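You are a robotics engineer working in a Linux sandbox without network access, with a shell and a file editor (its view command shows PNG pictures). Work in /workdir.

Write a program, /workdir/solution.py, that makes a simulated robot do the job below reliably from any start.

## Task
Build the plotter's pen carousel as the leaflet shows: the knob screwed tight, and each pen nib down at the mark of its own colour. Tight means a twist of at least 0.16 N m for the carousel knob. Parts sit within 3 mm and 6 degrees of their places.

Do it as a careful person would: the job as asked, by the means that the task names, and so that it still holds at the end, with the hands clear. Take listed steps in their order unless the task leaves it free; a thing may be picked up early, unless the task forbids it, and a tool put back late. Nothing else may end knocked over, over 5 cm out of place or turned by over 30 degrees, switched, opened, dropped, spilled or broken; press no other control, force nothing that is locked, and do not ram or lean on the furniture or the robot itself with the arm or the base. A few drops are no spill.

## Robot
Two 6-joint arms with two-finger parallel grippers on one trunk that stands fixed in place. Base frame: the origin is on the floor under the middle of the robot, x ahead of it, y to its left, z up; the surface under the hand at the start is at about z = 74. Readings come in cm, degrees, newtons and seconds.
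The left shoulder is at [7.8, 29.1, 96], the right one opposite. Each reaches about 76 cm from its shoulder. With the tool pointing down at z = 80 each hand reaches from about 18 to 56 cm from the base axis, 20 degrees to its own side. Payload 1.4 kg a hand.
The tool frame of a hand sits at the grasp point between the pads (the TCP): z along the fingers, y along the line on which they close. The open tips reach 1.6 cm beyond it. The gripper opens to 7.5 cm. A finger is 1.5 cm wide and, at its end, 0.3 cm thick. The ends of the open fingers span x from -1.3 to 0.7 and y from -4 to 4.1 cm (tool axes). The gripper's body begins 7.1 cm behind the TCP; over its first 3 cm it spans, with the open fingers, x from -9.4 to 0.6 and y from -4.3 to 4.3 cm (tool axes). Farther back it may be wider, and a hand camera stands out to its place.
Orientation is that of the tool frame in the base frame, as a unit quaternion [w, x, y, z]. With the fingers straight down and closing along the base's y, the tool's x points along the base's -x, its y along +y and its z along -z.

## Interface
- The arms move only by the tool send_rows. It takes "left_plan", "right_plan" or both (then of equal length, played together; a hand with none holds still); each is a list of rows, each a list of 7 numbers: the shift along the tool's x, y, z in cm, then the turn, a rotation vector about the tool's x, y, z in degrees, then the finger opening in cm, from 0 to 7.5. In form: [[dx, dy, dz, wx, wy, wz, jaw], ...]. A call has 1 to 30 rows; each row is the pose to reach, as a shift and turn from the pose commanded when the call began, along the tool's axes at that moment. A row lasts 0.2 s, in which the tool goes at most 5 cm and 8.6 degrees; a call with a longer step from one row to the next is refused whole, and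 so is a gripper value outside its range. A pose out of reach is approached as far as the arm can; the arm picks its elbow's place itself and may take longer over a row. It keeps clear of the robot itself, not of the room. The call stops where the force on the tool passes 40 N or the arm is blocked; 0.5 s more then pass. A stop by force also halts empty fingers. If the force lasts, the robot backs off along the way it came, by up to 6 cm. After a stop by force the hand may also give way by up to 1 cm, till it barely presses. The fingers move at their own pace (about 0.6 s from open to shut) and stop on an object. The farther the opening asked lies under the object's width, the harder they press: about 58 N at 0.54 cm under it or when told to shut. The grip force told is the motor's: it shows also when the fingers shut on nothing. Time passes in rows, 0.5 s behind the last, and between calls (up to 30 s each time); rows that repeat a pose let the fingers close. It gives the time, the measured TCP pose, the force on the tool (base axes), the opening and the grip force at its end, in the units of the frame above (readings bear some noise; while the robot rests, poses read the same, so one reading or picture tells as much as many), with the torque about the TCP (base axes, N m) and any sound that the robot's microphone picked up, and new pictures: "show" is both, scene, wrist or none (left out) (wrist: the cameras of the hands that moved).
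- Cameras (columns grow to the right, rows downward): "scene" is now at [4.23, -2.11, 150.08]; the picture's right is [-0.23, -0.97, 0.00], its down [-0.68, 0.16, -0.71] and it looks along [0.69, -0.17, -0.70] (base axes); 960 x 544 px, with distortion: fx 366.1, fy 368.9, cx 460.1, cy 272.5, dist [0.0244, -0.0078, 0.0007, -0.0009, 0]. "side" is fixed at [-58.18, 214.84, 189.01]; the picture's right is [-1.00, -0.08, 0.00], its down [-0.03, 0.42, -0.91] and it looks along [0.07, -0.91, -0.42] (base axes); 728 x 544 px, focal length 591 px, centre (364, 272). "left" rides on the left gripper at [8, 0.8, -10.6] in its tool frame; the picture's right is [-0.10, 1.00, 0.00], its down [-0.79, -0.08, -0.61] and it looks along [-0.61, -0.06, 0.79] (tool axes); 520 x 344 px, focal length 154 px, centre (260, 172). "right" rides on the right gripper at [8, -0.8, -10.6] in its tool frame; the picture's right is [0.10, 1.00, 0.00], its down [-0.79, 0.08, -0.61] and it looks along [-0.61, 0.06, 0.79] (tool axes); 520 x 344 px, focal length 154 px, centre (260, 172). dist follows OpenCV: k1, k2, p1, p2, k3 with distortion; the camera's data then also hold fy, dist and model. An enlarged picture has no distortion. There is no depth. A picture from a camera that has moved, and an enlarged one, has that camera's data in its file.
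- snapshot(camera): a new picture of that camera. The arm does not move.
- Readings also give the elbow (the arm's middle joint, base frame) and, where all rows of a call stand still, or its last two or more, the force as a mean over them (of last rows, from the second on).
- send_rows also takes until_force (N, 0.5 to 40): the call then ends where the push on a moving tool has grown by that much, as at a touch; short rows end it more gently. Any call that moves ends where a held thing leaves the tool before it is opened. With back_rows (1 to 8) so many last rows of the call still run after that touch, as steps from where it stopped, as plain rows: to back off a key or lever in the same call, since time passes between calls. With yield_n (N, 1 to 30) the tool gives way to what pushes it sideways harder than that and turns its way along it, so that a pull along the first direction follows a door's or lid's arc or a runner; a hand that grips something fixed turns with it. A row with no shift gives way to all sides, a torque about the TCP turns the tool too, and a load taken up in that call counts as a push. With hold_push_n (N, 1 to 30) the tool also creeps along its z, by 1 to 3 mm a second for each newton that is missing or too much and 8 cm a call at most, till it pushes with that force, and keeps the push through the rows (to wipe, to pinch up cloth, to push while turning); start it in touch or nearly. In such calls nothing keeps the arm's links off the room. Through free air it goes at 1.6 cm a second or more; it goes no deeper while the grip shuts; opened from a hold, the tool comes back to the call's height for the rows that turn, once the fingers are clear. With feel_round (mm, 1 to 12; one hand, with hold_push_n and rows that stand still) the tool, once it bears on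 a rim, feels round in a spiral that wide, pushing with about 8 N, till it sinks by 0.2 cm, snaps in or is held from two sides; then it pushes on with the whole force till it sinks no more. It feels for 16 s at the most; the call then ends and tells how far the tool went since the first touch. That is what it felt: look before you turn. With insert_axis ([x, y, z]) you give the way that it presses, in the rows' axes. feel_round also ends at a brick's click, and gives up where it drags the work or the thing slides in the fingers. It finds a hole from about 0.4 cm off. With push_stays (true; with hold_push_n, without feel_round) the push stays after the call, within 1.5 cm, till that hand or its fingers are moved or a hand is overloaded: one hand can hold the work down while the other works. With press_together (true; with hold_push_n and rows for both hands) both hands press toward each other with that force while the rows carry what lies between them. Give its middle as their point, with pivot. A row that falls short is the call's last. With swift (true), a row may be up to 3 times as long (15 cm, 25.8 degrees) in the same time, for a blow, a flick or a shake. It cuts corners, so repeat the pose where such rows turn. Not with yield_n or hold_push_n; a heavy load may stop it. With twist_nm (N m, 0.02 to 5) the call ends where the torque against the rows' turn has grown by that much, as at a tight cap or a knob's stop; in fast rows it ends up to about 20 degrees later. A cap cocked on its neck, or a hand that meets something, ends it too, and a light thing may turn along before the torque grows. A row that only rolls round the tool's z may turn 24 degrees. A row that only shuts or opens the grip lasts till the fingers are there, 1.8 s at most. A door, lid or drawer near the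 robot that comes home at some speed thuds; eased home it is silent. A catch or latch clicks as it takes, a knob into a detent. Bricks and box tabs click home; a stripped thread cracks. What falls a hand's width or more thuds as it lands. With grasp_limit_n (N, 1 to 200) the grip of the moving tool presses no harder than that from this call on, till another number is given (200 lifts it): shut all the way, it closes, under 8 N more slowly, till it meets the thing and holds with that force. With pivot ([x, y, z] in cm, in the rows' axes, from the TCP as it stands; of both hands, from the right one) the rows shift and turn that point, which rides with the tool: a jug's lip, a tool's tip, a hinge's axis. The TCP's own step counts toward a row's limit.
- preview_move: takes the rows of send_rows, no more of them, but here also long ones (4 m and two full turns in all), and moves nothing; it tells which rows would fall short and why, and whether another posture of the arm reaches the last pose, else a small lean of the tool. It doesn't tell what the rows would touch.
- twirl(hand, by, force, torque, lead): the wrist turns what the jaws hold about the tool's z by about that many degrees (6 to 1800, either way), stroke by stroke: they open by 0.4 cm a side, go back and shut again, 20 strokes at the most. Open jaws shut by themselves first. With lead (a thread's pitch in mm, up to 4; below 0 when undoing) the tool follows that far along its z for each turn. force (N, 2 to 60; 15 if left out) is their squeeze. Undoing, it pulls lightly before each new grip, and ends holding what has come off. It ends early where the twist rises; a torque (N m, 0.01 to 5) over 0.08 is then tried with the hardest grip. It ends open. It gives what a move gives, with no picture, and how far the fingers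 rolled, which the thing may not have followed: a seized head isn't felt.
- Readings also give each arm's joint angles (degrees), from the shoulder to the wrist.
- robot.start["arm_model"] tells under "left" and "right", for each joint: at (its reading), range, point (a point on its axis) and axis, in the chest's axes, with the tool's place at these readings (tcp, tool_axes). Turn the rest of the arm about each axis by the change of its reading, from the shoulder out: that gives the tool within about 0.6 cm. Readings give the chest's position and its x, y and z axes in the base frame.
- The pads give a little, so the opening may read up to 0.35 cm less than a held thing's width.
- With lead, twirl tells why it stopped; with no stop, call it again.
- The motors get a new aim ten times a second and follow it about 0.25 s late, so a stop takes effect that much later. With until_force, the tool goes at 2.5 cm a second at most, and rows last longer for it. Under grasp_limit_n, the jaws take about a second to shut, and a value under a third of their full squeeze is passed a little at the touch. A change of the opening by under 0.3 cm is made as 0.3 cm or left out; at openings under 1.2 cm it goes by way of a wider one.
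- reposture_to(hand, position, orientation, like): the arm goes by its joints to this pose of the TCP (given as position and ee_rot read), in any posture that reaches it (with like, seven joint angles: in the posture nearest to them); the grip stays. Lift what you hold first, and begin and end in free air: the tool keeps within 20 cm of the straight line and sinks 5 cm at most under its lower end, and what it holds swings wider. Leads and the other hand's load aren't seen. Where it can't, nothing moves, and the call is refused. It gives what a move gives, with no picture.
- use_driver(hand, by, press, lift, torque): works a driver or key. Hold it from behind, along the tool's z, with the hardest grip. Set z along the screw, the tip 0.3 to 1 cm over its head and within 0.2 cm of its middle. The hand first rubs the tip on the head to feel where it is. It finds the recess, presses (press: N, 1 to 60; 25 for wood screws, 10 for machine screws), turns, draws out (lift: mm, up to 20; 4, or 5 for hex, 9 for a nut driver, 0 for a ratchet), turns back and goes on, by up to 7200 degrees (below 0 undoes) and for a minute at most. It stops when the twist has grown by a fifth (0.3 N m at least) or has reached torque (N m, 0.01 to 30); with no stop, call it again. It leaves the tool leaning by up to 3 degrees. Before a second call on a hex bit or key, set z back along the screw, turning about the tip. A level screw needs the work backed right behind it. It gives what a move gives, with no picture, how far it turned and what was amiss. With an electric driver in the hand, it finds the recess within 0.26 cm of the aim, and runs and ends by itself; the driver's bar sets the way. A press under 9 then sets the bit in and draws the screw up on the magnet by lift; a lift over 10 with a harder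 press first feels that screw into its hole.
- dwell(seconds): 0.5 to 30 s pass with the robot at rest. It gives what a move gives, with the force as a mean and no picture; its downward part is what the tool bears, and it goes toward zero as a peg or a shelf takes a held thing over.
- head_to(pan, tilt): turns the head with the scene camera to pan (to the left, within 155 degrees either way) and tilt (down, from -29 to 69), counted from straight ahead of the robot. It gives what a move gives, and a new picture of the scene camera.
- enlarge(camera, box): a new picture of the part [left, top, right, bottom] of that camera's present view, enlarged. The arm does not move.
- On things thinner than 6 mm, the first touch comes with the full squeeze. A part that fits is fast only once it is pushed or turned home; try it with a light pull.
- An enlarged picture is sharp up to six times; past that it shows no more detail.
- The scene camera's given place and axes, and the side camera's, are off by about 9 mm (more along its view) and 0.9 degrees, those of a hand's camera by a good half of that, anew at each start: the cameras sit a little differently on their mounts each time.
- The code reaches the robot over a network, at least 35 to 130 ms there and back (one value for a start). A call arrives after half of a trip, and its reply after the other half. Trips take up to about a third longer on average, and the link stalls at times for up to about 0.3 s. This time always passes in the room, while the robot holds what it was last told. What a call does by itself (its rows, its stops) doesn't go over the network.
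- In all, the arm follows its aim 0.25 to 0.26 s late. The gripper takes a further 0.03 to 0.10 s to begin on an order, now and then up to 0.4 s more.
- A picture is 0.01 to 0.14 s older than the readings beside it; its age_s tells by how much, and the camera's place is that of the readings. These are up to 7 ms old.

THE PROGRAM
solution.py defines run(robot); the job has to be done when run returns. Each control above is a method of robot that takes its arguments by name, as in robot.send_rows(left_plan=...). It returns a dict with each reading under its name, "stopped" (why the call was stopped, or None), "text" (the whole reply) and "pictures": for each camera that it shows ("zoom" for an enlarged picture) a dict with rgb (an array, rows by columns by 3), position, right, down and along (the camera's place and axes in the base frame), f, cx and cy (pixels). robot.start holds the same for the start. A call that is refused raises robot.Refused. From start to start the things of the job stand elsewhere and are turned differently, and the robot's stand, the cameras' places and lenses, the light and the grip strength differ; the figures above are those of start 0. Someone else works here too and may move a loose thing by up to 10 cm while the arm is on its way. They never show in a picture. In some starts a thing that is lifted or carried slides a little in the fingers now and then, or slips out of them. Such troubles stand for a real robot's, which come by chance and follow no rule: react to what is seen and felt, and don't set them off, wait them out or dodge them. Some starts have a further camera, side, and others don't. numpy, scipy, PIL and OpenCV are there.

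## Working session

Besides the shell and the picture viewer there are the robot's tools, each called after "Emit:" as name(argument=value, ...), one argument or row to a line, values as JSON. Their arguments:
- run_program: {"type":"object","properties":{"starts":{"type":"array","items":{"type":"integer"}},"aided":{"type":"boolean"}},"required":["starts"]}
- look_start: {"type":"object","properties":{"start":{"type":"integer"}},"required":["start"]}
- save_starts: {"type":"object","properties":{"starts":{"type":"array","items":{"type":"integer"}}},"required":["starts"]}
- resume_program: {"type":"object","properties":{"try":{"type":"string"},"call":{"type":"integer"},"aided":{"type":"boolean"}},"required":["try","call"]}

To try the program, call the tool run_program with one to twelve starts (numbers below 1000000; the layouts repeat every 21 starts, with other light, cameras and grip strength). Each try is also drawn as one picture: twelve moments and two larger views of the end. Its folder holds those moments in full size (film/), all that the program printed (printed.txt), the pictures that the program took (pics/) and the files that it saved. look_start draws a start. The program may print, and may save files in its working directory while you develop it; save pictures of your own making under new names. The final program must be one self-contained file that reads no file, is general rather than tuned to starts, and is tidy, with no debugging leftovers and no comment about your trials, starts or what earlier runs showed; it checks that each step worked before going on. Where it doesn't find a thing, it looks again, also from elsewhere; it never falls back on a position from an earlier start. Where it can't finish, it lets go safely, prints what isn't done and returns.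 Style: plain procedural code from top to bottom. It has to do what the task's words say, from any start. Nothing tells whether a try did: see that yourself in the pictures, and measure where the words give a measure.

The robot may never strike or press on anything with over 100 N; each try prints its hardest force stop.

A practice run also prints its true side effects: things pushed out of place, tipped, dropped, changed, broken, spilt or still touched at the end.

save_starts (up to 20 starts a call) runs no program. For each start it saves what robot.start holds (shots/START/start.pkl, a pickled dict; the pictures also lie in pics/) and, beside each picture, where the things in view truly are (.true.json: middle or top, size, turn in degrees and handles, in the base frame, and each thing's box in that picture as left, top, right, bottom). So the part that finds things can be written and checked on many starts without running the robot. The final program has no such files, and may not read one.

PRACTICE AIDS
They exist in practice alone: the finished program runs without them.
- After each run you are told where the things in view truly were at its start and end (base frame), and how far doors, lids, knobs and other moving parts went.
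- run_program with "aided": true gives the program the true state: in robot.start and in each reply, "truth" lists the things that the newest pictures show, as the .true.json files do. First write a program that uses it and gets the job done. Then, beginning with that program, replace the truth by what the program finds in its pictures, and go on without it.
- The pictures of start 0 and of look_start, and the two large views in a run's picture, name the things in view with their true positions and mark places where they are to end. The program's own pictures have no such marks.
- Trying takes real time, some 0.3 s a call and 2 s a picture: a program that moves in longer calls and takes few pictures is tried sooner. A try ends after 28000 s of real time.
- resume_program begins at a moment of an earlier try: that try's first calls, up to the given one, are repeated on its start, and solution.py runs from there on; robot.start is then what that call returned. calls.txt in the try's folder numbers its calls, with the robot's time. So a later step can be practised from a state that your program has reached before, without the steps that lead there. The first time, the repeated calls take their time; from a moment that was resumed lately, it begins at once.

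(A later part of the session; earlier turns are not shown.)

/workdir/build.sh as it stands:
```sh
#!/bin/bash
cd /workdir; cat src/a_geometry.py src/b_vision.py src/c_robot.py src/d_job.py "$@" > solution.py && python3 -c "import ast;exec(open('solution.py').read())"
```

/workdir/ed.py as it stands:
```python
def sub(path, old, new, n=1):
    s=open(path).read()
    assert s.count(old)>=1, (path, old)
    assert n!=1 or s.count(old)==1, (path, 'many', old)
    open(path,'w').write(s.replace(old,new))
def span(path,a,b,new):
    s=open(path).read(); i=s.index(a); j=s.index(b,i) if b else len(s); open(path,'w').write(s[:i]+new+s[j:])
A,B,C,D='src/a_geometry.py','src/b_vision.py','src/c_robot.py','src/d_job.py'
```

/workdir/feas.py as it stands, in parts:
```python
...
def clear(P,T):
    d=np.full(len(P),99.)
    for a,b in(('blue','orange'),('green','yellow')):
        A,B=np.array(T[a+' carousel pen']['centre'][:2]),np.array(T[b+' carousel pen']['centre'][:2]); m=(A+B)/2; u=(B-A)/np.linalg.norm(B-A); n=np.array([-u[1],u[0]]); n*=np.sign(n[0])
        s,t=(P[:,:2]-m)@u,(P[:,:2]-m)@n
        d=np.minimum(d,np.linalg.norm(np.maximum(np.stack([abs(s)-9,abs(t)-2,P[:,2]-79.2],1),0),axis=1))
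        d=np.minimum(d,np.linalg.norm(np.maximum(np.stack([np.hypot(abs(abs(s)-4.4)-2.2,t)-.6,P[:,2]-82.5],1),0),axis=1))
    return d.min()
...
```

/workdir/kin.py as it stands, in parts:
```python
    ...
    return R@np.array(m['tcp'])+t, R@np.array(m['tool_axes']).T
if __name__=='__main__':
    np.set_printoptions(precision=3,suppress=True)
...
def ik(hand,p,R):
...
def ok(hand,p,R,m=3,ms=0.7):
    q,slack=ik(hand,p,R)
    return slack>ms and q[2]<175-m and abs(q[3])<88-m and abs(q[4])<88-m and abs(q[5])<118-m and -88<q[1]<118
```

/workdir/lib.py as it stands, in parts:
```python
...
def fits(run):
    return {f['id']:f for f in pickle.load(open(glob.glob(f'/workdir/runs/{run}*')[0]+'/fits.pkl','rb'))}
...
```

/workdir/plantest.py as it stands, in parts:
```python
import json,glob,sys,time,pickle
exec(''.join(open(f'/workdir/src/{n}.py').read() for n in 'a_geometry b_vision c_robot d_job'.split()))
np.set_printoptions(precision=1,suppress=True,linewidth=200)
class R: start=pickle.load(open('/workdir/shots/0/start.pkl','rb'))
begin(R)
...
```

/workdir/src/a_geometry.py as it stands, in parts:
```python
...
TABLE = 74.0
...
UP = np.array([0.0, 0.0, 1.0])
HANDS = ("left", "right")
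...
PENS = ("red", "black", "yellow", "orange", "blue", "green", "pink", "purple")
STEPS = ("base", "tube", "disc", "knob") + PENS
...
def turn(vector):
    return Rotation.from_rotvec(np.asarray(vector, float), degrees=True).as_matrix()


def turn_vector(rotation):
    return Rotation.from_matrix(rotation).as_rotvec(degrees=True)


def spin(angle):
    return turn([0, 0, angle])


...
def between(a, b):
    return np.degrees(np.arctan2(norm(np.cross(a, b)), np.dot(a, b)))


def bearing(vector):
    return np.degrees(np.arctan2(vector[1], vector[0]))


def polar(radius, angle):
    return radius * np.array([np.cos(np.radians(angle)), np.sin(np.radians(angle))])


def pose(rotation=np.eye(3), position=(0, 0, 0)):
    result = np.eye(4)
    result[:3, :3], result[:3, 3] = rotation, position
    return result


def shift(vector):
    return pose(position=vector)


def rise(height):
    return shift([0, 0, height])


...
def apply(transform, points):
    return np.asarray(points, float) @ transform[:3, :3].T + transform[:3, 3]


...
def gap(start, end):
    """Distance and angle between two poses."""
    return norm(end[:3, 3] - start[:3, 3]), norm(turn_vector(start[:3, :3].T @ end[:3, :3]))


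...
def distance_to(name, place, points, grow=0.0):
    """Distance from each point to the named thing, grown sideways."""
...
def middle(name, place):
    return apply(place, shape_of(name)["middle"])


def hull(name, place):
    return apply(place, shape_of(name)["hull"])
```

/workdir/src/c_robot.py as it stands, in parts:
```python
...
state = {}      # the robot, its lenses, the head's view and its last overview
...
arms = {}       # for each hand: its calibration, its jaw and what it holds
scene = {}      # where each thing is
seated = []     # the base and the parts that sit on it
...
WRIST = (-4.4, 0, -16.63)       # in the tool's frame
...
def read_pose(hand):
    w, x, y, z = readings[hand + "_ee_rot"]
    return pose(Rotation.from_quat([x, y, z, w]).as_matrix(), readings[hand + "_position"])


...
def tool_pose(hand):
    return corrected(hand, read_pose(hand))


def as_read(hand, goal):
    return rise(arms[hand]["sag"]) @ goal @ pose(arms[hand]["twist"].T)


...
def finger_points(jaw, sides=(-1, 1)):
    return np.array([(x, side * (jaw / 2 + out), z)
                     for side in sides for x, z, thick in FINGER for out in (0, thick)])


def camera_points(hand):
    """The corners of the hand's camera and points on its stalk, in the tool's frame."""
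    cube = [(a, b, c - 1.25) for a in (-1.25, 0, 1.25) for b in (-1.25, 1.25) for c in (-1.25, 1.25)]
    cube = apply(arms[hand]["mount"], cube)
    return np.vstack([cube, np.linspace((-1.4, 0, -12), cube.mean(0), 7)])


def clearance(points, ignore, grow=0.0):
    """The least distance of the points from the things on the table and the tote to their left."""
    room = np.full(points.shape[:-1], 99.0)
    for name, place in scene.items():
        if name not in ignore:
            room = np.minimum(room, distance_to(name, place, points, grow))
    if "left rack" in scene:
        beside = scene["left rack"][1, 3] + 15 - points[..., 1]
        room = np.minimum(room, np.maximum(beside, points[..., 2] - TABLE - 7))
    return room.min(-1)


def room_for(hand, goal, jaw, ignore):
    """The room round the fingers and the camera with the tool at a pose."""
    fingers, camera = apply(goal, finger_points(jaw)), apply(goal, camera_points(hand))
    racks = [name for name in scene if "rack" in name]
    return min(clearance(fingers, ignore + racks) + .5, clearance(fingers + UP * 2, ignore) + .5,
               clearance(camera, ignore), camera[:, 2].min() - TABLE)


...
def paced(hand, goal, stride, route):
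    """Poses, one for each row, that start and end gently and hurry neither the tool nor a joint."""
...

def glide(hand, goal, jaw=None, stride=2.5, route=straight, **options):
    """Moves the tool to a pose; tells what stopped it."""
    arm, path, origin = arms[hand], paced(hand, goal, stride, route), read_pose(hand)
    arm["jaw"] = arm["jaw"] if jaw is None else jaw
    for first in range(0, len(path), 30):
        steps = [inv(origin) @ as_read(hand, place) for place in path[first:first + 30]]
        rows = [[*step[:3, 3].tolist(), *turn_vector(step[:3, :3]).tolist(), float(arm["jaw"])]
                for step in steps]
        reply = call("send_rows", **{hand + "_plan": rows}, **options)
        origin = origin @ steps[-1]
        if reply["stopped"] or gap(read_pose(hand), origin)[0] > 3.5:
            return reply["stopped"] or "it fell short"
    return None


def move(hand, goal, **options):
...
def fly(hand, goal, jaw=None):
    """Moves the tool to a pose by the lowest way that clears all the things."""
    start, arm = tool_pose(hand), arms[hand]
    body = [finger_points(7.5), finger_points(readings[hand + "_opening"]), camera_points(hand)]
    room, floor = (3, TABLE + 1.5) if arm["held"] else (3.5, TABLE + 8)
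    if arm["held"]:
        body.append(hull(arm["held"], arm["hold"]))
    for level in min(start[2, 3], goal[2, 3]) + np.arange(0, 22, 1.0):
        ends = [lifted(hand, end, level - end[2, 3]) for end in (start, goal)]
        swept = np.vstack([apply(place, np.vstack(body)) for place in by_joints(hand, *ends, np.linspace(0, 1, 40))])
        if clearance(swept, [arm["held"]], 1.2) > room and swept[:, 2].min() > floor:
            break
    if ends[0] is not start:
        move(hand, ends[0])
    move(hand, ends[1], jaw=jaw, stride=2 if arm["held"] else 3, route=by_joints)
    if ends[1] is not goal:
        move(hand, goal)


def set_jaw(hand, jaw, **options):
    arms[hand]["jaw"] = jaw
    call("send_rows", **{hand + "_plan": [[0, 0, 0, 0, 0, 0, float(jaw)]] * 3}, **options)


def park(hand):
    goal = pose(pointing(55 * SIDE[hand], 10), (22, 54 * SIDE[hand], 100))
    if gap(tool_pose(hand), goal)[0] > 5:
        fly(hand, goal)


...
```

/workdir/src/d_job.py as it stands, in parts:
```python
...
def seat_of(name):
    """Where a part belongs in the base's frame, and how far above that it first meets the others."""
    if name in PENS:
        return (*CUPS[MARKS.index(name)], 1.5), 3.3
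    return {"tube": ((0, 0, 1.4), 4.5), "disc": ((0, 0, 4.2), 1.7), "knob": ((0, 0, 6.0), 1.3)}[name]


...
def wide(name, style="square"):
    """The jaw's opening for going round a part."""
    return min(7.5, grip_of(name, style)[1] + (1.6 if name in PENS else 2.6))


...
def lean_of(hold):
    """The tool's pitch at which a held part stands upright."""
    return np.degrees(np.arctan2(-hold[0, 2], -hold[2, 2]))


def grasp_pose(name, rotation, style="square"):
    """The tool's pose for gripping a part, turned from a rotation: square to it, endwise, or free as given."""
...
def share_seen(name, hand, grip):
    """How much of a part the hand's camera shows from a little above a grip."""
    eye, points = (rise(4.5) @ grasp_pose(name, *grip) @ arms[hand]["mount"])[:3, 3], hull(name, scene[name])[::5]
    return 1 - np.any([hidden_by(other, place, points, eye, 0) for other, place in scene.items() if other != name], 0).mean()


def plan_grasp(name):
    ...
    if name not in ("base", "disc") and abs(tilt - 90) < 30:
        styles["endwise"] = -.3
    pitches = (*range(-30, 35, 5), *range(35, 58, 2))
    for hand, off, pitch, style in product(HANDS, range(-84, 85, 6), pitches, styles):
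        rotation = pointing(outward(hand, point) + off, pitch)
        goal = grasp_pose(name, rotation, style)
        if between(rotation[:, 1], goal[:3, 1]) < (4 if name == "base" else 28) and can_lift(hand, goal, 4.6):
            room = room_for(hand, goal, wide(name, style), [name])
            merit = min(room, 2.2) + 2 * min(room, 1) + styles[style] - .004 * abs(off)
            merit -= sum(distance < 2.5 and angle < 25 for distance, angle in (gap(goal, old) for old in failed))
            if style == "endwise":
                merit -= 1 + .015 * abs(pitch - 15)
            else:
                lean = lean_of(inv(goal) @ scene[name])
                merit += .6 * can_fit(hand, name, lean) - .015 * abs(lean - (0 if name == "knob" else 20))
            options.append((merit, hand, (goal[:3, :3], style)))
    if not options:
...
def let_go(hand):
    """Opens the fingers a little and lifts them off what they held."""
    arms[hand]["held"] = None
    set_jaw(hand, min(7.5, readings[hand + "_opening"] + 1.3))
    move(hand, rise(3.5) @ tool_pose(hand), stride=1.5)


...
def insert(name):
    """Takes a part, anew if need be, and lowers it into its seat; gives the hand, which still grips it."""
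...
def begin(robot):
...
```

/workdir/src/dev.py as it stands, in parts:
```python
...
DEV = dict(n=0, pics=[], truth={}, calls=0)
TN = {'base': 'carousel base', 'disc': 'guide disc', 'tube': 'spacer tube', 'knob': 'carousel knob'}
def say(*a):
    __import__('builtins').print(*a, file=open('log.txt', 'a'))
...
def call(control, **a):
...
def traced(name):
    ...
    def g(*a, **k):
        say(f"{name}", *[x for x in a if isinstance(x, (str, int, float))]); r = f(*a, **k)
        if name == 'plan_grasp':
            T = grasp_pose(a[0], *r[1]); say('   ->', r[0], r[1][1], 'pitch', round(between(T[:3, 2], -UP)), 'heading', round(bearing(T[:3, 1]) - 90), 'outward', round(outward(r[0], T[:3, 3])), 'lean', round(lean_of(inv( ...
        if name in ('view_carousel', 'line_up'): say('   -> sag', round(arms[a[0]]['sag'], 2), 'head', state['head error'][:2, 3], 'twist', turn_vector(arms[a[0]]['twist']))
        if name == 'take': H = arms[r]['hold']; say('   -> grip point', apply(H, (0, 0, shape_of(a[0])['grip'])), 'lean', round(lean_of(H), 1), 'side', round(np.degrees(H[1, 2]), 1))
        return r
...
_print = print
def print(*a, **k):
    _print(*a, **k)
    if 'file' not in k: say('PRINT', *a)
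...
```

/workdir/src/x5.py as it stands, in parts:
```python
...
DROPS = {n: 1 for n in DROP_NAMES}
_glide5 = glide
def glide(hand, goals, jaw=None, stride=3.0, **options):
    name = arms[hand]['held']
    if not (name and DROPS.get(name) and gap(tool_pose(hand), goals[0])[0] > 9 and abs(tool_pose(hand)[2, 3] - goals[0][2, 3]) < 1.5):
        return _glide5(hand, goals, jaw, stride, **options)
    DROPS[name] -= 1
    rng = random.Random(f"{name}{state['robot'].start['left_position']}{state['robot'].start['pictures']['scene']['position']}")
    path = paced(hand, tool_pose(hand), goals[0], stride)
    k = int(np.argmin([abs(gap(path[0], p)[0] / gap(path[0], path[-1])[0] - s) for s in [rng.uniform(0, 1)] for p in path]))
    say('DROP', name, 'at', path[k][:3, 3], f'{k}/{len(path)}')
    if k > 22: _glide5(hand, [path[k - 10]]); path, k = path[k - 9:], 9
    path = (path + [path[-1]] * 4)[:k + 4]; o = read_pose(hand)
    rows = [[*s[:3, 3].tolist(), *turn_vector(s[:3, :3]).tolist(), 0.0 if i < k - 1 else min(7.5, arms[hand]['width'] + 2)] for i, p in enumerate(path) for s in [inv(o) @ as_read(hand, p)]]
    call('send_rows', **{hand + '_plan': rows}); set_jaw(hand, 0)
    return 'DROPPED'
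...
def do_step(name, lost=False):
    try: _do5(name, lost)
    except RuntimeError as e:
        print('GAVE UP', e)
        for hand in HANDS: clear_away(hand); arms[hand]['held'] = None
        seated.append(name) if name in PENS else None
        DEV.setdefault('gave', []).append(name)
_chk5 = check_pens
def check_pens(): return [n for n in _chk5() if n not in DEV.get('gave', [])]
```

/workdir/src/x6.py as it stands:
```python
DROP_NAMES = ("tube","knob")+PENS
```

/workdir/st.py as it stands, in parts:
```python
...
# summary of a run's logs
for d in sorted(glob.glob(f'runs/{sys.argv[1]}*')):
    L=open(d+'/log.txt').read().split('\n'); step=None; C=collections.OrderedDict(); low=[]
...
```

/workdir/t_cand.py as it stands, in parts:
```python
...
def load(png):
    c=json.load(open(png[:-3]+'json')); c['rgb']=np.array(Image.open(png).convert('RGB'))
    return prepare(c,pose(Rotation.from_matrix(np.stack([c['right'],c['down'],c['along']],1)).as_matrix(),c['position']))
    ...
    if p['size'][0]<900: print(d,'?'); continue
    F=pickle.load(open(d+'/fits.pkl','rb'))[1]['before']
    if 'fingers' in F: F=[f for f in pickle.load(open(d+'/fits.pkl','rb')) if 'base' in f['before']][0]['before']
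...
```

```bash
cd /workdir && nproc && cat > sim.py <<'E'
# kinematic stand-in for the robot: tests planning of recoveries offline
import sys,pickle,glob,random,collections,os
os.environ['OMP_NUM_THREADS']=os.environ['OPENBLAS_NUM_THREADS']='1'
import kin
exec(''.join(open(f'src/{f}.py').read() for f in('a_geometry','b_vision','c_robot','d_job')))
np.set_printoptions(precision=1,suppress=True,linewidth=200)
START=pickle.load(open('shots/0/start.pkl','rb')); LOG=[]
class Fake:
    class Refused(Exception): pass
    start=START
    def send_rows(s,**a):
        h='left' if 'left_plan' in a else 'right'; o=read_pose(h); last=o; arm=arms[h]
        for r in a[h+'_plan']:
            T=o@pose(turn(r[3:6]),r[:3]); d,an=gap(last,T)
            if d>5 or an>8.6: raise s.Refused(f'step {d:.1f} {an:.1f}')
            q,slack=kin.ik(h,T[:3,3],T[:3,:3]); w=apply(T,WRIST)
            if not kin.ok(h,T[:3,3],T[:3,:3],0,0): LOG.append(('IK',sys._getframe(3).f_code.co_name,q.round(),round(slack,1))); return {'stopped':'ik'}
            if norm(w[:2])<20: LOG.append(('TRUNK',w.round()))
            jaw=max(r[6],arm['width'] if arm['held'] or r[6]==0 else 0)
            pts=np.vstack([apply(T,finger_points(jaw)),apply(T,camera_points(h))])
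            ign=[s.name]+(list(seated) if s.name=='base' else [])
            c=clearance(pts,ign+['left rack','right rack']); c2=min(distance_to(k,scene[k],pts+UP*.9).min() for k in('left rack','right rack'))
            if min(c,c2)<=0 or pts[:,2].min()<TABLE-.9: LOG.append(('HIT',[f.function for f in __import__('inspect').stack()[3:6]],T[:3,3].round(1),round(c,1),round(c2,1),round(pts[:,2].min()-TABLE,1)))
            last=T
        x,y,z,w=Rotation.from_matrix(last[:3,:3]).as_quat()
        return {h+'_position':last[:3,3],h+'_ee_rot':[w,x,y,z],h+'_opening':jaw,'stopped':None}
def sight_base(h,r): pass
def sight_part(h,n,r): pass
def free_spot(wish,radius,ignore):
    patch=np.array([(*polar(s*radius,a),0) for s in(.3,.7,1) for a in range(0,360,15)])
    for step in sorted(((x,y) for x in range(-6,9) for y in range(-14,15)),key=lambda s:np.hypot(*s)):
        spot=np.array([*np.add(wish,step),TABLE])
        if clearance(spot+patch,ignore)>1: return spot
def rest(n,R,xy):
    P=pose(R); P=shift([*(xy-middle(n,P)[:2]),0])@P; h=hull(n,P); z=TABLE
    for k in('left rack','right rack'):
        if distance_to(k,scene[k],np.array([[*xy,TABLE]]))[0]==0: z+=.8
    return rise(z-h[:,2].min())@P
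LIE={'tube':90,'knob':66}
_stage=stage
def stage(h):
    n=arms[h]['held']; _stage(h); P=scene[n]; t=between(P[:3,2],UP); LOG.append(('stage',round(t)))
    scene[n]=rest(n,np.eye(3) if t<30 and n not in PENS else spin(bearing(P[:3,2]))@turn([0,LIE.get(n,94.5),0]),middle(n,P)[:2])
_pg=plan_grasp
def plan_grasp(n):
    h,g=_pg(n); T=grasp_pose(n,*g); LOG.append(('grasp',h[0],g[1],round(lean_of(inv(T)@scene[n])),round(room_for(h,T,wide(n,g[1]),[n]),1),round(share_seen(n,h,g),1))); return h,g
LAY=[[f for f in pickle.load(open(d+'/fits.pkl','rb')) if 'base' in f['before']][0]['before'] for d in sorted(glob.glob('runs/01[24]_*'))] if not os.path.exists('lay.pkl') else pickle.load(open('lay.pkl','rb'))
pickle.dump(LAY,open('lay.pkl','wb'))
def case(seed):
    rng=random.Random(seed); LOG.clear(); R=Fake(); begin(R); scene.update(rng.choice(LAY))
    name=R.name=rng.choice(KINDS); scene['base']=pose(spin(-48),(35,-6,74))
    for n in STEPS[1:STEPS.index(name)]: scene[n]=scene['base']@shift(seat_of(n)[0]); seated.append(n)
    home=middle(name,scene[name])[:2]
    while True:
        xy=home+(np.array([35,-6])-home)*rng.uniform(0,1)+[rng.gauss(0,6),rng.gauss(0,6)]
        scene[name]=rest(name,spin(rng.uniform(0,360))@turn([0,rng.choice([66,66,180]) if name=='knob' else LIE.get(name,94.5),0]),xy)
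        if 25<xy[0]<70 and clearance(hull(name,scene[name])+UP*.1,[name])>0: break
    at=f"{seed} {name} {xy} head {bearing(scene[name][:3,2]):.0f} near {clearance(hull(name,scene[name])+UP*.9,[name]):.1f}"
    try:
        for h in HANDS: park(h)
        h=insert(name); let_go(h); park(h); err=''
    except (RuntimeError,R.Refused) as e: err=str(e)
    bad=[l for l in LOG if l[0].isupper()]
    return at,err,bad[:1]+[len(bad)] if bad else [],[l[1:] for l in LOG if not l[0].isupper()]
if __name__=='__main__':
    KINDS={'pens':PENS,'tube':('tube',),'knob':('knob',)}[sys.argv[1]]
    from multiprocessing import Pool
    out=Pool().map(case,range(int(sys.argv[2]),int(sys.argv[3])),1)
    for o in out:
        if o[1] or o[2] or any(len(g)>1 and g[4]<.3 for g in o[3]): print(*[str(x).replace('np.float64','').replace('array','')[:170] for x in o])
    print(len(out),'cases; errors',sum(bool(o[1]) for o in out),'hits',sum(bool(o[2]) for o in out),'stagings',collections.Counter(sum(len(g)==1 for g in o[3]) for o in out))
E
time python3 sim.py pens 0 24
```

```text
2
24 cases; errors 0 hits 0 stagings Counter({1: 20, 0: 4})
real	1m22.966s
user	2m39.964s
sys	0m0.293s
```

```bash
cd /workdir && time python3 sim.py pens 24 120; python3 sim.py tube 0 30
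```

```text
24 pink [46.1  8.4] head 70 near 0.6  [('HIT', ['move', 'settle', 'reach_for'], ([47.1, 11. , 78.7]), (0.4), (0.0), (3.0)), 16] [('l', 'square', 65, (0.5), (1.0)), ('l', 'square', 65, (0.5), (1.0))]
60 blue [ 41.4 -12.7] head 86 near 0.1  [('HIT', ['move', 'settle', 'reach_for'], ([ 40.7, -10.4,  80.9]), (0.0), (5.1), (5.3)), 8] [('r', 'square', 65, (0.5), (1.0)), ('r', 'square', 65, (0.5), (1.0))]
108 black [41.4 25.7] head 141 near 0.3  [('HIT', ['move', 'settle', 'reach_for'], ([39.9, 26.9, 80.3]), (-0.4), (3.8), (4.6)), 12] [('l', 'square', -115, (0.0), (1.0)), ('l', 'square', -115, (0.0), (1.0)), (90,), ('l', 'square', 65, (4.9), (1.0))]
96 cases; errors 0 hits 3 stagings Counter({1: 77, 0: 18, 2: 1})
30 cases; errors 0 hits 0 stagings Counter({2: 18, 1: 12})
real	5m19.049s
user	10m24.450s
sys	0m0.505s
```

```bash
cd /workdir && python3 sim.py knob 0 30
```

```text
30 cases; errors 0 hits 0 stagings Counter({1: 18, 2: 12})
```

```bash
cd /workdir && tail -qn1 runs/018*/log.txt; tail -qn1 runs/014_start1/log.txt; python3 - <<'E'
from ed import *
sub(D,'merit = min(room, 2.2) + 2 * min(room, 1) + styles[style] - .004 * abs(off)','merit = min(room, 2.2) + 2 * min(room, 1) - 2 * (room < .7) + styles[style] - .004 * abs(off)')
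span('src/x5.py','def glide(','_do5 =','''def glide(hand, goal, jaw=None, stride=2.5, route=straight, **options):
    name = arms[hand]['held']
    if not (name and DROPS.get(name) and route is by_joints and gap(tool_pose(hand), goal)[0] > 9):
        return _glide5(hand, goal, jaw, stride, route, **options)
    DROPS[name] -= 1
    rng = random.Random(f"{name}{state['robot'].start['left_position']}{state['robot'].start['pictures']['scene']['position']}")
    path = paced(hand, goal, stride, route)
    k = int(np.argmin([abs(gap(path[0], p)[0] / gap(path[0], path[-1])[0] - s) for s in [rng.uniform(0, 1)] for p in path]))
    say('DROP', name, 'at', path[k][:3, 3], f'{k}/{len(path)}')
    if k > 22: _glide5(hand, path[k - 10], route=route); path, k = path[k - 9:], 9
    path = (path + [path[-1]] * 4)[:k + 4]; o = read_pose(hand)
    rows = [[*s[:3, 3].tolist(), *turn_vector(s[:3, :3]).tolist(), 0.0 if i < k - 1 else min(7.5, arms[hand]['width'] + 2)] for i, p in enumerate(path) for s in [inv(o) @ as_read(hand, p)]]
    call('send_rows', **{hand + '_plan': rows}); set_jaw(hand, 0)
    return 'DROPPED'
''')
sub('src/x5.py','''        seated.append(name) if name in PENS else None
''','''        if name not in PENS: raise
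''')
sub('src/x5.py','''def check_pens(): return [n for n in _chk5() if n not in DEV.get('gave', [])]''','''def check_pens(): return [n for n in _chk5() if n not in DEV.get('gave', [])]
TRIES = 4
_print5 = print
def print(*a, **k):
    say('PRINT', *a)
    if 'GAVE' in str(a[0]): _print(*a)''')
sub('src/dev.py',"        if name == 'take':","        if name == 'search' and len(a[1]) == 1: say('   => found', not r, middle(a[1][0], scene[a[1][0]]) if a[1][0] in scene else '', round(between(scene[a[1][0]][:3, 2], UP)) if a[1][0] in scene else '', (DEV['truth'].get(TN.get(a[1][0], a[1][0] + ' carousel pen')) or {}).get('centre'))\n        if name == 'take':")
E
echo 'DROP_NAMES = ("black","orange","green","pink","purple")' > src/x6.py; ./build.sh src/dev.py src/x6.py src/x5.py
```

```text
clock 5318.3 real 6328 cpu 2232
clock 5583.6 real 5382 cpu 977
clock 5191.2 real 5218 cpu 964
clock 3830.5 real 3540 cpu 536
clock 5341.4 real 4749 cpu 657
clock 5463.2 real 5275 cpu 962
clock 901.8 real 933 cpu 95
```

Emit:
run_program(
  starts=[10,19,2,5],
  aided=true,
)

```text
start 10: the program ran to its end; ended at 1663 s after 885 calls; force stops 0; side effects: none; picture: runs/019_start10/film.png
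truly, at the start (base frame, cm): carousel base middle [51.9, -7.4, 77.6], turned -92.0 degrees; spacer tube middle [62.6, -47.8, 75.9], turned -81.0 degrees; guide disc middle [60.2, 24.2, 75.7], turned -47.0 degrees; black carousel pen middle [45.8, 15.6, 79.2], turned -95.0 degrees; red carousel pen middle [47.3, -34.7, 79.2], turned -92.0 degrees; orange carousel pen middle [47.0, -43.5, 79.2], turned -92.0 degrees; yellow carousel pen middle [46.5, 24.3, 79.2], turned -95.0 degrees; green carousel pen middle [45.4, 11.2, 79.2], turned -95.0 degrees; blue carousel pen middle [47.4, -30.3, 79.2], turned -92.0 degrees; purple carousel pen middle [46.2, 20.0, 79.2], turned -95.0 degrees; pink carousel pen middle [47.1, -39.1, 79.2], turned -92.0 degrees; carousel knob middle [58.4, -39.9, 76.0], turned -44.0 degrees; carousel disc board middle [52.4, 17.2, 76.6], turned -95.0 degrees; carousel knob board middle [53.6, -37.1, 76.6], turned -92.0 degrees; small yellow t-shirt middle [34.7, 50.8, 77.5], its own corners (two of the hem, then the upper outer ends) [[26.9, 50.1, 74.5], [34.1, 51.1, 74.5], [39.8, 40.7, 74.5], [29.3, 58.3, 74.5]], the middle of its top edge [43.2, 48.4, 74.9], 21% lying open; shirt tote middle [45.2, 49.5, 77.0], turned -90.0 degrees
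truly, at the end (base frame, cm): carousel base middle [34.7, -5.5, 77.6], turned -53.0 degrees; spacer tube middle [34.7, -5.6, 76.8], turned -52.0 degrees; guide disc middle [34.7, -5.5, 79.1], turned -53.0 degrees; black carousel pen middle [32.5, -9.3, 78.8], turned 119.0 degrees; red carousel pen middle [35.8, -9.8, 78.8], turned -57.0 degrees; orange carousel pen middle [38.5, -7.8, 78.8], turned -128.0 degrees; yellow carousel pen middle [38.9, -4.4, 78.8], turned -44.0 degrees; green carousel pen middle [37.0, -1.8, 78.8], turned -112.0 degrees; blue carousel pen middle [33.7, -1.3, 78.8], turned -75.0 degrees; purple carousel pen middle [31.0, -3.3, 78.8], turned -152.0 degrees; pink carousel pen middle [34.4, 12.8, 74.9], turned 139.0 degrees; carousel knob middle [34.7, -5.5, 81.2], turned -38.0 degrees; small yellow t-shirt middle [34.7, 50.8, 77.5], its own corners (two of the hem, then the upper outer ends) [[26.9, 50.1, 74.5], [34.1, 51.1, 74.5], [39.8, 40.7, 74.5], [29.3, 58.3, 74.5]], the middle of its top edge [43.2, 48.4, 74.9], 21% lying open; shirt tote middle [45.2, 49.5, 77.0], turned -90.0 degrees; small green t-shirt middle [55.6, 50.2, 77.6], its own corners (two of the hem, then the upper outer ends) [[53.8, 49.4, 76.5], [55.9, 48.8, 74.5], [57.5, 56.3, 74.5], [58.0, 39.8, 75.2]], the middle of its top edge [61.8, 49.9, 74.5], 20% lying open; carousel knob board middle [53.6, -37.2, 76.6], turned -92.0 degrees
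GAVE UP the pink pen could not be set in place

start 19: the program ran to its end; ended at 1813 s after 1043 calls; force stops 0; side effects: none; picture: runs/019_start19/film.png
truly, at the start (base frame, cm): carousel base middle [57.2, -9.3, 77.6], turned -105.0 degrees; spacer tube middle [61.9, -30.6, 76.2], turned -81.0 degrees; guide disc middle [62.0, 13.2, 75.7], turned 5.0 degrees; black carousel pen middle [52.0, 15.8, 79.2], turned -90.0 degrees; red carousel pen middle [52.8, -37.5, 79.2], turned -89.0 degrees; orange carousel pen middle [53.0, -46.3, 79.2], turned -89.0 degrees; yellow carousel pen middle [52.0, 24.6, 79.2], turned -90.0 degrees; green carousel pen middle [52.0, 11.4, 79.2], turned -90.0 degrees; blue carousel pen middle [52.7, -33.1, 79.2], turned -89.0 degrees; purple carousel pen middle [52.0, 20.2, 79.2], turned -90.0 degrees; pink carousel pen middle [52.9, -41.9, 79.2], turned -89.0 degrees; carousel knob middle [59.5, -47.0, 76.0], turned -4.0 degrees; carousel disc board middle [58.4, 18.0, 76.6], turned -90.0 degrees; carousel knob board middle [59.3, -39.5, 76.6], turned -89.0 degrees; small yellow t-shirt middle [39.7, 50.8, 77.5], its own corners (two of the hem, then the upper outer ends) [[31.9, 50.1, 74.5], [39.1, 51.1, 74.5], [44.8, 40.7, 74.5], [34.3, 58.3, 74.5]], the middle of its top edge [48.2, 48.4, 74.9], 21% lying open
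truly, at the end (base frame, cm): carousel base middle [35.0, -6.5, 77.6], turned -50.0 degrees; spacer tube middle [35.0, -6.5, 76.8], turned -42.0 degrees; guide disc middle [35.0, -6.5, 79.1], turned 39.0 degrees; black carousel pen middle [33.0, -10.3, 78.8], turned -11.0 degrees; red carousel pen middle [36.3, -10.6, 78.8], turned -59.0 degrees; orange carousel pen middle [38.8, -8.5, 78.8], turned -19.0 degrees; yellow carousel pen middle [39.2, -5.2, 78.8], turned -148.0 degrees; green carousel pen middle [35.6, -25.4, 74.9], turned 19.0 degrees; blue carousel pen middle [33.7, -2.3, 78.8], turned -77.0 degrees; purple carousel pen middle [31.1, -4.4, 78.8], turned 59.0 degrees; pink carousel pen middle [30.8, -7.7, 78.8], turned -1.0 degrees; carousel knob middle [35.0, -6.5, 81.2], turned 52.0 degrees; small yellow t-shirt middle [39.7, 50.8, 77.5], its own corners (two of the hem, then the upper outer ends) [[31.9, 50.1, 74.5], [39.1, 51.1, 74.5], [44.8, 40.7, 74.5], [34.3, 58.3, 74.5]], the middle of its top edge [48.2, 48.4, 74.9], 21% lying open; shirt tote middle [50.2, 49.5, 77.0], turned -90.0 degrees; carousel knob board middle [59.3, -39.5, 76.6], turned -89.0 degrees
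GAVE UP the green pen could not be set in place

start 2: the program ran to its end; ended at 1667 s after 868 calls; force stops 0; side effects: none; picture: runs/019_start2/film.png
truly, at the start (base frame, cm): carousel base middle [52.8, -8.9, 77.6], turned -93.0 degrees; spacer tube middle [62.4, -48.8, 76.0], turned -63.0 degrees; guide disc middle [60.6, 13.8, 75.7], turned -27.0 degrees; black carousel pen middle [46.1, 16.3, 79.2], turned -95.0 degrees; red carousel pen middle [48.5, -37.0, 79.2], turned -85.0 degrees; orange carousel pen middle [49.3, -45.8, 79.2], turned -85.0 degrees; yellow carousel pen middle [46.9, 25.0, 79.2], turned -95.0 degrees; green carousel pen middle [45.6, 11.9, 79.2], turned -95.0 degrees; blue carousel pen middle [48.1, -32.7, 79.2], turned -85.0 degrees; purple carousel pen middle [46.5, 20.7, 79.2], turned -95.0 degrees; pink carousel pen middle [48.9, -41.4, 79.2], turned -85.0 degrees; carousel knob middle [60.8, -42.1, 76.0], turned -27.0 degrees; carousel disc board middle [52.6, 17.9, 76.6], turned -95.0 degrees; carousel knob board middle [55.0, -38.6, 76.6], turned -85.0 degrees; small yellow t-shirt middle [34.6, 50.8, 77.5], its own corners (two of the hem, then the upper outer ends) [[26.9, 50.1, 74.5], [34.1, 51.1, 74.5], [39.7, 40.7, 74.5], [29.2, 58.3, 74.5]], the middle of its top edge [43.1, 48.4, 74.9], 21% lying open; shirt tote middle [45.2, 49.5, 77.0], turned -90.0 degrees
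truly, at the end (base frame, cm): carousel base middle [34.9, -6.3, 77.6], turned -48.0 degrees; spacer tube middle [34.9, -6.2, 76.8], turned -30.0 degrees; guide disc middle [34.9, -6.3, 79.1], turned -48.0 degrees; black carousel pen middle [32.9, -10.2, 78.8], turned 15.0 degrees; red carousel pen middle [36.3, -10.4, 78.8], turned -51.0 degrees; orange carousel pen middle [35.3, 14.0, 74.9], turned 131.0 degrees; yellow carousel pen middle [39.0, -4.9, 78.8], turned -155.0 degrees; green carousel pen middle [32.0, -33.6, 74.9], turned -95.0 degrees; blue carousel pen middle [33.4, -2.1, 78.8], turned -57.0 degrees; purple carousel pen middle [31.0, -4.4, 78.8], turned -133.0 degrees; pink carousel pen middle [30.7, -7.7, 78.8], turned -29.0 degrees; carousel knob middle [34.9, -6.3, 81.2], turned 66.0 degrees; small yellow t-shirt middle [34.6, 50.8, 77.5], its own corners (two of the hem, then the upper outer ends) [[26.9, 50.1, 74.5], [34.1, 51.1, 74.5], [39.7, 40.7, 74.5], [29.2, 58.3, 74.5]], the middle of its top edge [43.1, 48.4, 74.9], 21% lying open; shirt tote middle [45.2, 49.5, 77.0], turned -90.0 degrees; small green t-shirt middle [55.6, 50.3, 77.6], its own corners (two of the hem, then the upper outer ends) [[53.8, 49.4, 76.5], [55.9, 48.8, 74.5], [57.5, 56.3, 74.5], [58.0, 39.8, 75.2]], the middle of its top edge [61.8, 49.9, 74.5], 20% lying open; carousel knob board middle [55.1, -38.6, 76.6], turned -85.0 degrees
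GAVE UP the orange pen could not be set in place
GAVE UP the green pen could not be set in place

start 5: the program ran to its end; ended at 2527 s after 1208 calls; force stops 0; side effects: pc green on the floor; picture: runs/019_start5/film.png
truly, at the start (base frame, cm): carousel base middle [51.8, -16.2, 77.6], turned -102.0 degrees; spacer tube middle [53.4, -42.8, 76.2], turned -54.0 degrees; guide disc middle [56.0, 8.9, 75.7], turned -103.0 degrees; black carousel pen middle [47.1, 10.7, 79.2], turned -94.0 degrees; red carousel pen middle [45.6, -39.5, 79.2], turned -80.0 degrees; orange carousel pen middle [47.2, -48.1, 79.2], turned -80.0 degrees; yellow carousel pen middle [47.7, 19.5, 79.2], turned -94.0 degrees; green carousel pen middle [46.8, 6.4, 79.2], turned -94.0 degrees; blue carousel pen middle [44.8, -35.2, 79.2], turned -80.0 degrees; purple carousel pen middle [47.4, 15.1, 79.2], turned -94.0 degrees; pink carousel pen middle [46.4, -43.8, 79.2], turned -80.0 degrees; carousel knob middle [61.6, -46.9, 76.0], turned 116.0 degrees; small yellow t-shirt middle [34.7, 45.8, 77.5], its own corners (two of the hem, then the upper outer ends) [[26.9, 45.1, 74.5], [34.1, 46.1, 74.5], [39.7, 35.7, 74.5], [29.3, 53.3, 74.5]], the middle of its top edge [43.2, 43.4, 74.9], 21% lying open; carousel knob board middle [52.3, -40.5, 76.6], turned -80.0 degrees; shirt tote middle [45.2, 44.5, 77.0], turned -90.0 degrees; small green t-shirt middle [55.6, 45.2, 77.6], its own corners (two of the hem, then the upper outer ends) [[53.8, 44.4, 76.5], [55.9, 43.8, 74.5], [57.5, 51.3, 74.5], [58.0, 34.8, 75.2]], the middle of its top edge [61.8, 44.9, 74.5], 20% lying open
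truly, at the end (base frame, cm): carousel base middle [35.0, -7.4, 77.6], turned -49.0 degrees; spacer tube middle [35.1, -7.3, 76.8], turned -6.0 degrees; guide disc middle [35.0, -7.4, 79.1], turned -49.0 degrees; black carousel pen middle [48.9, -2.2, 74.9], turned 8.0 degrees; red carousel pen middle [36.5, -11.5, 78.8], turned -58.0 degrees; orange carousel pen middle [43.6, -8.1, 74.9], turned -34.0 degrees; yellow carousel pen middle [39.2, -5.9, 78.8], turned -143.0 degrees; green carousel pen middle [-15.1, 15.4, 0.9], turned 101.0 degrees; blue carousel pen middle [33.6, -3.3, 78.8], turned -49.0 degrees; purple carousel pen middle [31.1, -5.4, 78.8], turned -30.0 degrees; pink carousel pen middle [24.0, -10.9, 74.9], turned -109.0 degrees; carousel knob middle [35.0, -7.4, 81.2], turned -175.0 degrees; small yellow t-shirt middle [34.7, 45.8, 77.5], its own corners (two of the hem, then the upper outer ends) [[26.9, 45.1, 74.5], [34.1, 46.1, 74.5], [39.7, 35.7, 74.5], [29.3, 53.3, 74.5]], the middle of its top edge [43.2, 43.4, 74.9], 21% lying open; shirt tote middle [45.2, 44.5, 77.0], turned -90.0 degrees; carousel knob board middle [52.3, -40.5, 76.6], turned -79.0 degrees; small green t-shirt middle [55.6, 45.2, 77.6], its own corners (two of the hem, then the upper outer ends) [[53.8, 44.4, 76.5], [55.9, 43.8, 74.5], [57.5, 51.3, 74.5], [58.0, 34.8, 75.2]], the middle of its top edge [61.8, 44.9, 74.5], 20% lying open
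GAVE UP the black pen could not be set in place
GAVE UP the orange pen could not be set in place
GAVE UP the green pen could not be set in place
GAVE UP the pink pen could not be set in place
```

```bash
cd /workdir && cat > dr.py <<'E'
import glob,re,sys
# condensed story of every step with trouble: dr.py RUN [all]
for d in sorted(glob.glob(f'runs/{sys.argv[1]}*')):
    L=open(d+'/log.txt').read().split('\n'); steps=[]; 
    for l in L:
        if l.startswith('do_step'): steps.append([l.split()[1],[]]); continue
        if not steps: continue
        S=steps[-1][1]; f=lambda s:re.sub(r'\s+',' ',s).replace('[ ','[').replace(' ]',']')
        r1=lambda s:re.sub(r'(\d\.\d)\d',r'\1',f(s))
        if l.startswith('DROP'): S.append('DROP')
        elif l.startswith('PRINT') and 'DROPPED' not in l: S.append('!'+re.sub(r'PRINT [^:]*: |the \w+ hand did not get there: |; looking again|; the commanded.*|stopped in row|\(\w+ hand\)','',l)[:48]+(f'(L{last})' if 'where' in l or 'sit' in l else ''))
        elif l.startswith('   => found') and 'search '+'x' and steps[-1][0]!='base':
            m=re.match(r'   => found (\w+) (\[.*?\]) (\d+) (.*)',l)
            if m and lastname==steps[-1][0]: S.append(r1(f'F{m[2]}t{m[3]} true{m[4]}') if m[1]=='True' else 'nf')
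        elif re.match(r'   -> (left|right)',l): w=l.split(); S.append(f'{w[1][0]}:{w[2][0]}p{w[4]}l{w[10]}r{w[12]}')
        elif l.startswith(('stage','lower')): S.append(l.split()[0])
        elif l.startswith('  L'): last=l.split()[0][1:]; lastname=l.split()[1]
    for n,S in steps:
        if any('GAVE' in s for s in S) or len(sys.argv)>2 and any(s[0]=='!' for s in S): print(d[9:],n,' '.join(S[1:]),'\n')
E
python3 dr.py 019
```

```text
start10 pink DROP F[45.3 -17.7 75.2]t94 true[44.6, -18.9, 74.9] l:sp41l-54r2.2 stage l:sp30l61r5.9 l:sp25l65r7.1 !the base is not where it was(L290) !the base is not where it was(L296) !the base is not where it was(L301) !PRINT GAVE UP the pink pen could not be set in p stage 

start19 green DROP F[48.8 -3.5 75.2]t94 true[49.2, -3.5, 74.9] r:sp39l-55r2.3 stage r:sp30l61r9.7 lower !the green pen is not where it was(L304) stage r:sp30l64r4.4 !the green pen is not where it was(L319) stage F[34.8 -25.0 75.2]t93 true[35.4, -25.1, 74.9] r:sp30l63r4.4 lower !the green pen is not where it was(L351) !PRINT GAVE UP the green pen could not be set in  stage 

start2 orange DROP F[31.8 20.5 75.2]t92 true[32.2, 20.8, 74.9] l:sp30l63r7.0 !the base is not where it was(L180) !the base is not where it was(L186) !the base is not where it was(L191) !PRINT GAVE UP the orange pen could not be set in stage 

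start2 green DROP F[41.2 2.6 75.2]t93 true[41.6, 2.8, 74.9] r:sp10l-83r1.7 r:sp5l-91r2.2 stage ! 20 : the held thing left the tool F[37.0 -19.8 75.2]t93 true[37.2, -20.0, 74.9] r:sp30l64r5.9 !the base is not where it was(L234) lower !the green pen is not where it was(L255) !PRINT GAVE UP the green pen could not be set in  stage 

start5 black DROP F[49.0 -2.3 75.2]t95 true[48.9, -2.2, 74.9] l:sp15l-80r3.1 !the black pen is not where it was(L125) F[48.9 -2.4 75.3]t96 true[48.9, -2.2, 74.9] r:sp16l112r2.2 l:sp15l-81r2.8 !the black pen is not where it was(L135) nf nf nf F[47.4 4.0 75.2]t92 true[48.9, -2.2, 74.9] r:sp53l-39r1.2 !the black pen is not where it was(L179) !PRINT GAVE UP the black pen could not be set in  

start5 orange DROP nf nf F[48.4 10.7 77.2]t34 true[43.6, -8.1, 74.9] r:sp55l21r1.6 !the orange pen is not where it was(L234) F[46.5 10.5 79.0]t21 true[43.6, -8.1, 74.9] l:sp35l19r2.3 !the orange pen is not where it was(L255) nf nf F[46.8 18.9 79.0]t19 true[43.6, -8.1, 74.9] l:sp31l19r2.3 !the orange pen is not where it was(L300) !PRINT GAVE UP the orange pen could not be set in 

start5 green DROP nf nf nf nf nf F[36.7 -1.4 77.4]t27 true[-15.1, 15.4, 0.9] l:sp30l18r0.5 !the green pen is not where it was(L394) nf nf nf nf nf nf nf nf nf nf nf nf !not found: green pen nf nf nf nf nf nf nf nf nf nf nf nf !not found: green pen !PRINT GAVE UP the green pen could not be set in  

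start5 pink DROP F[24.1 -11.1 75.2]t94 true[24.0, -10.9, 74.9] l:sp26l120r1.9 !the pink pen is not where it was(L682) F[23.9 -11.3 75.2]t94 true[24.0, -10.9, 74.9] l:sp26l120r2.1 !the pink pen is not where it was(L703) nf nf nf F[21.8 -7.9 75.4]t98 true[24.0, -10.9, 74.9] r:sp16l114r2.8 !the pink pen is not where it was(L750) !PRINT GAVE UP the pink pen could not be set in p 
```

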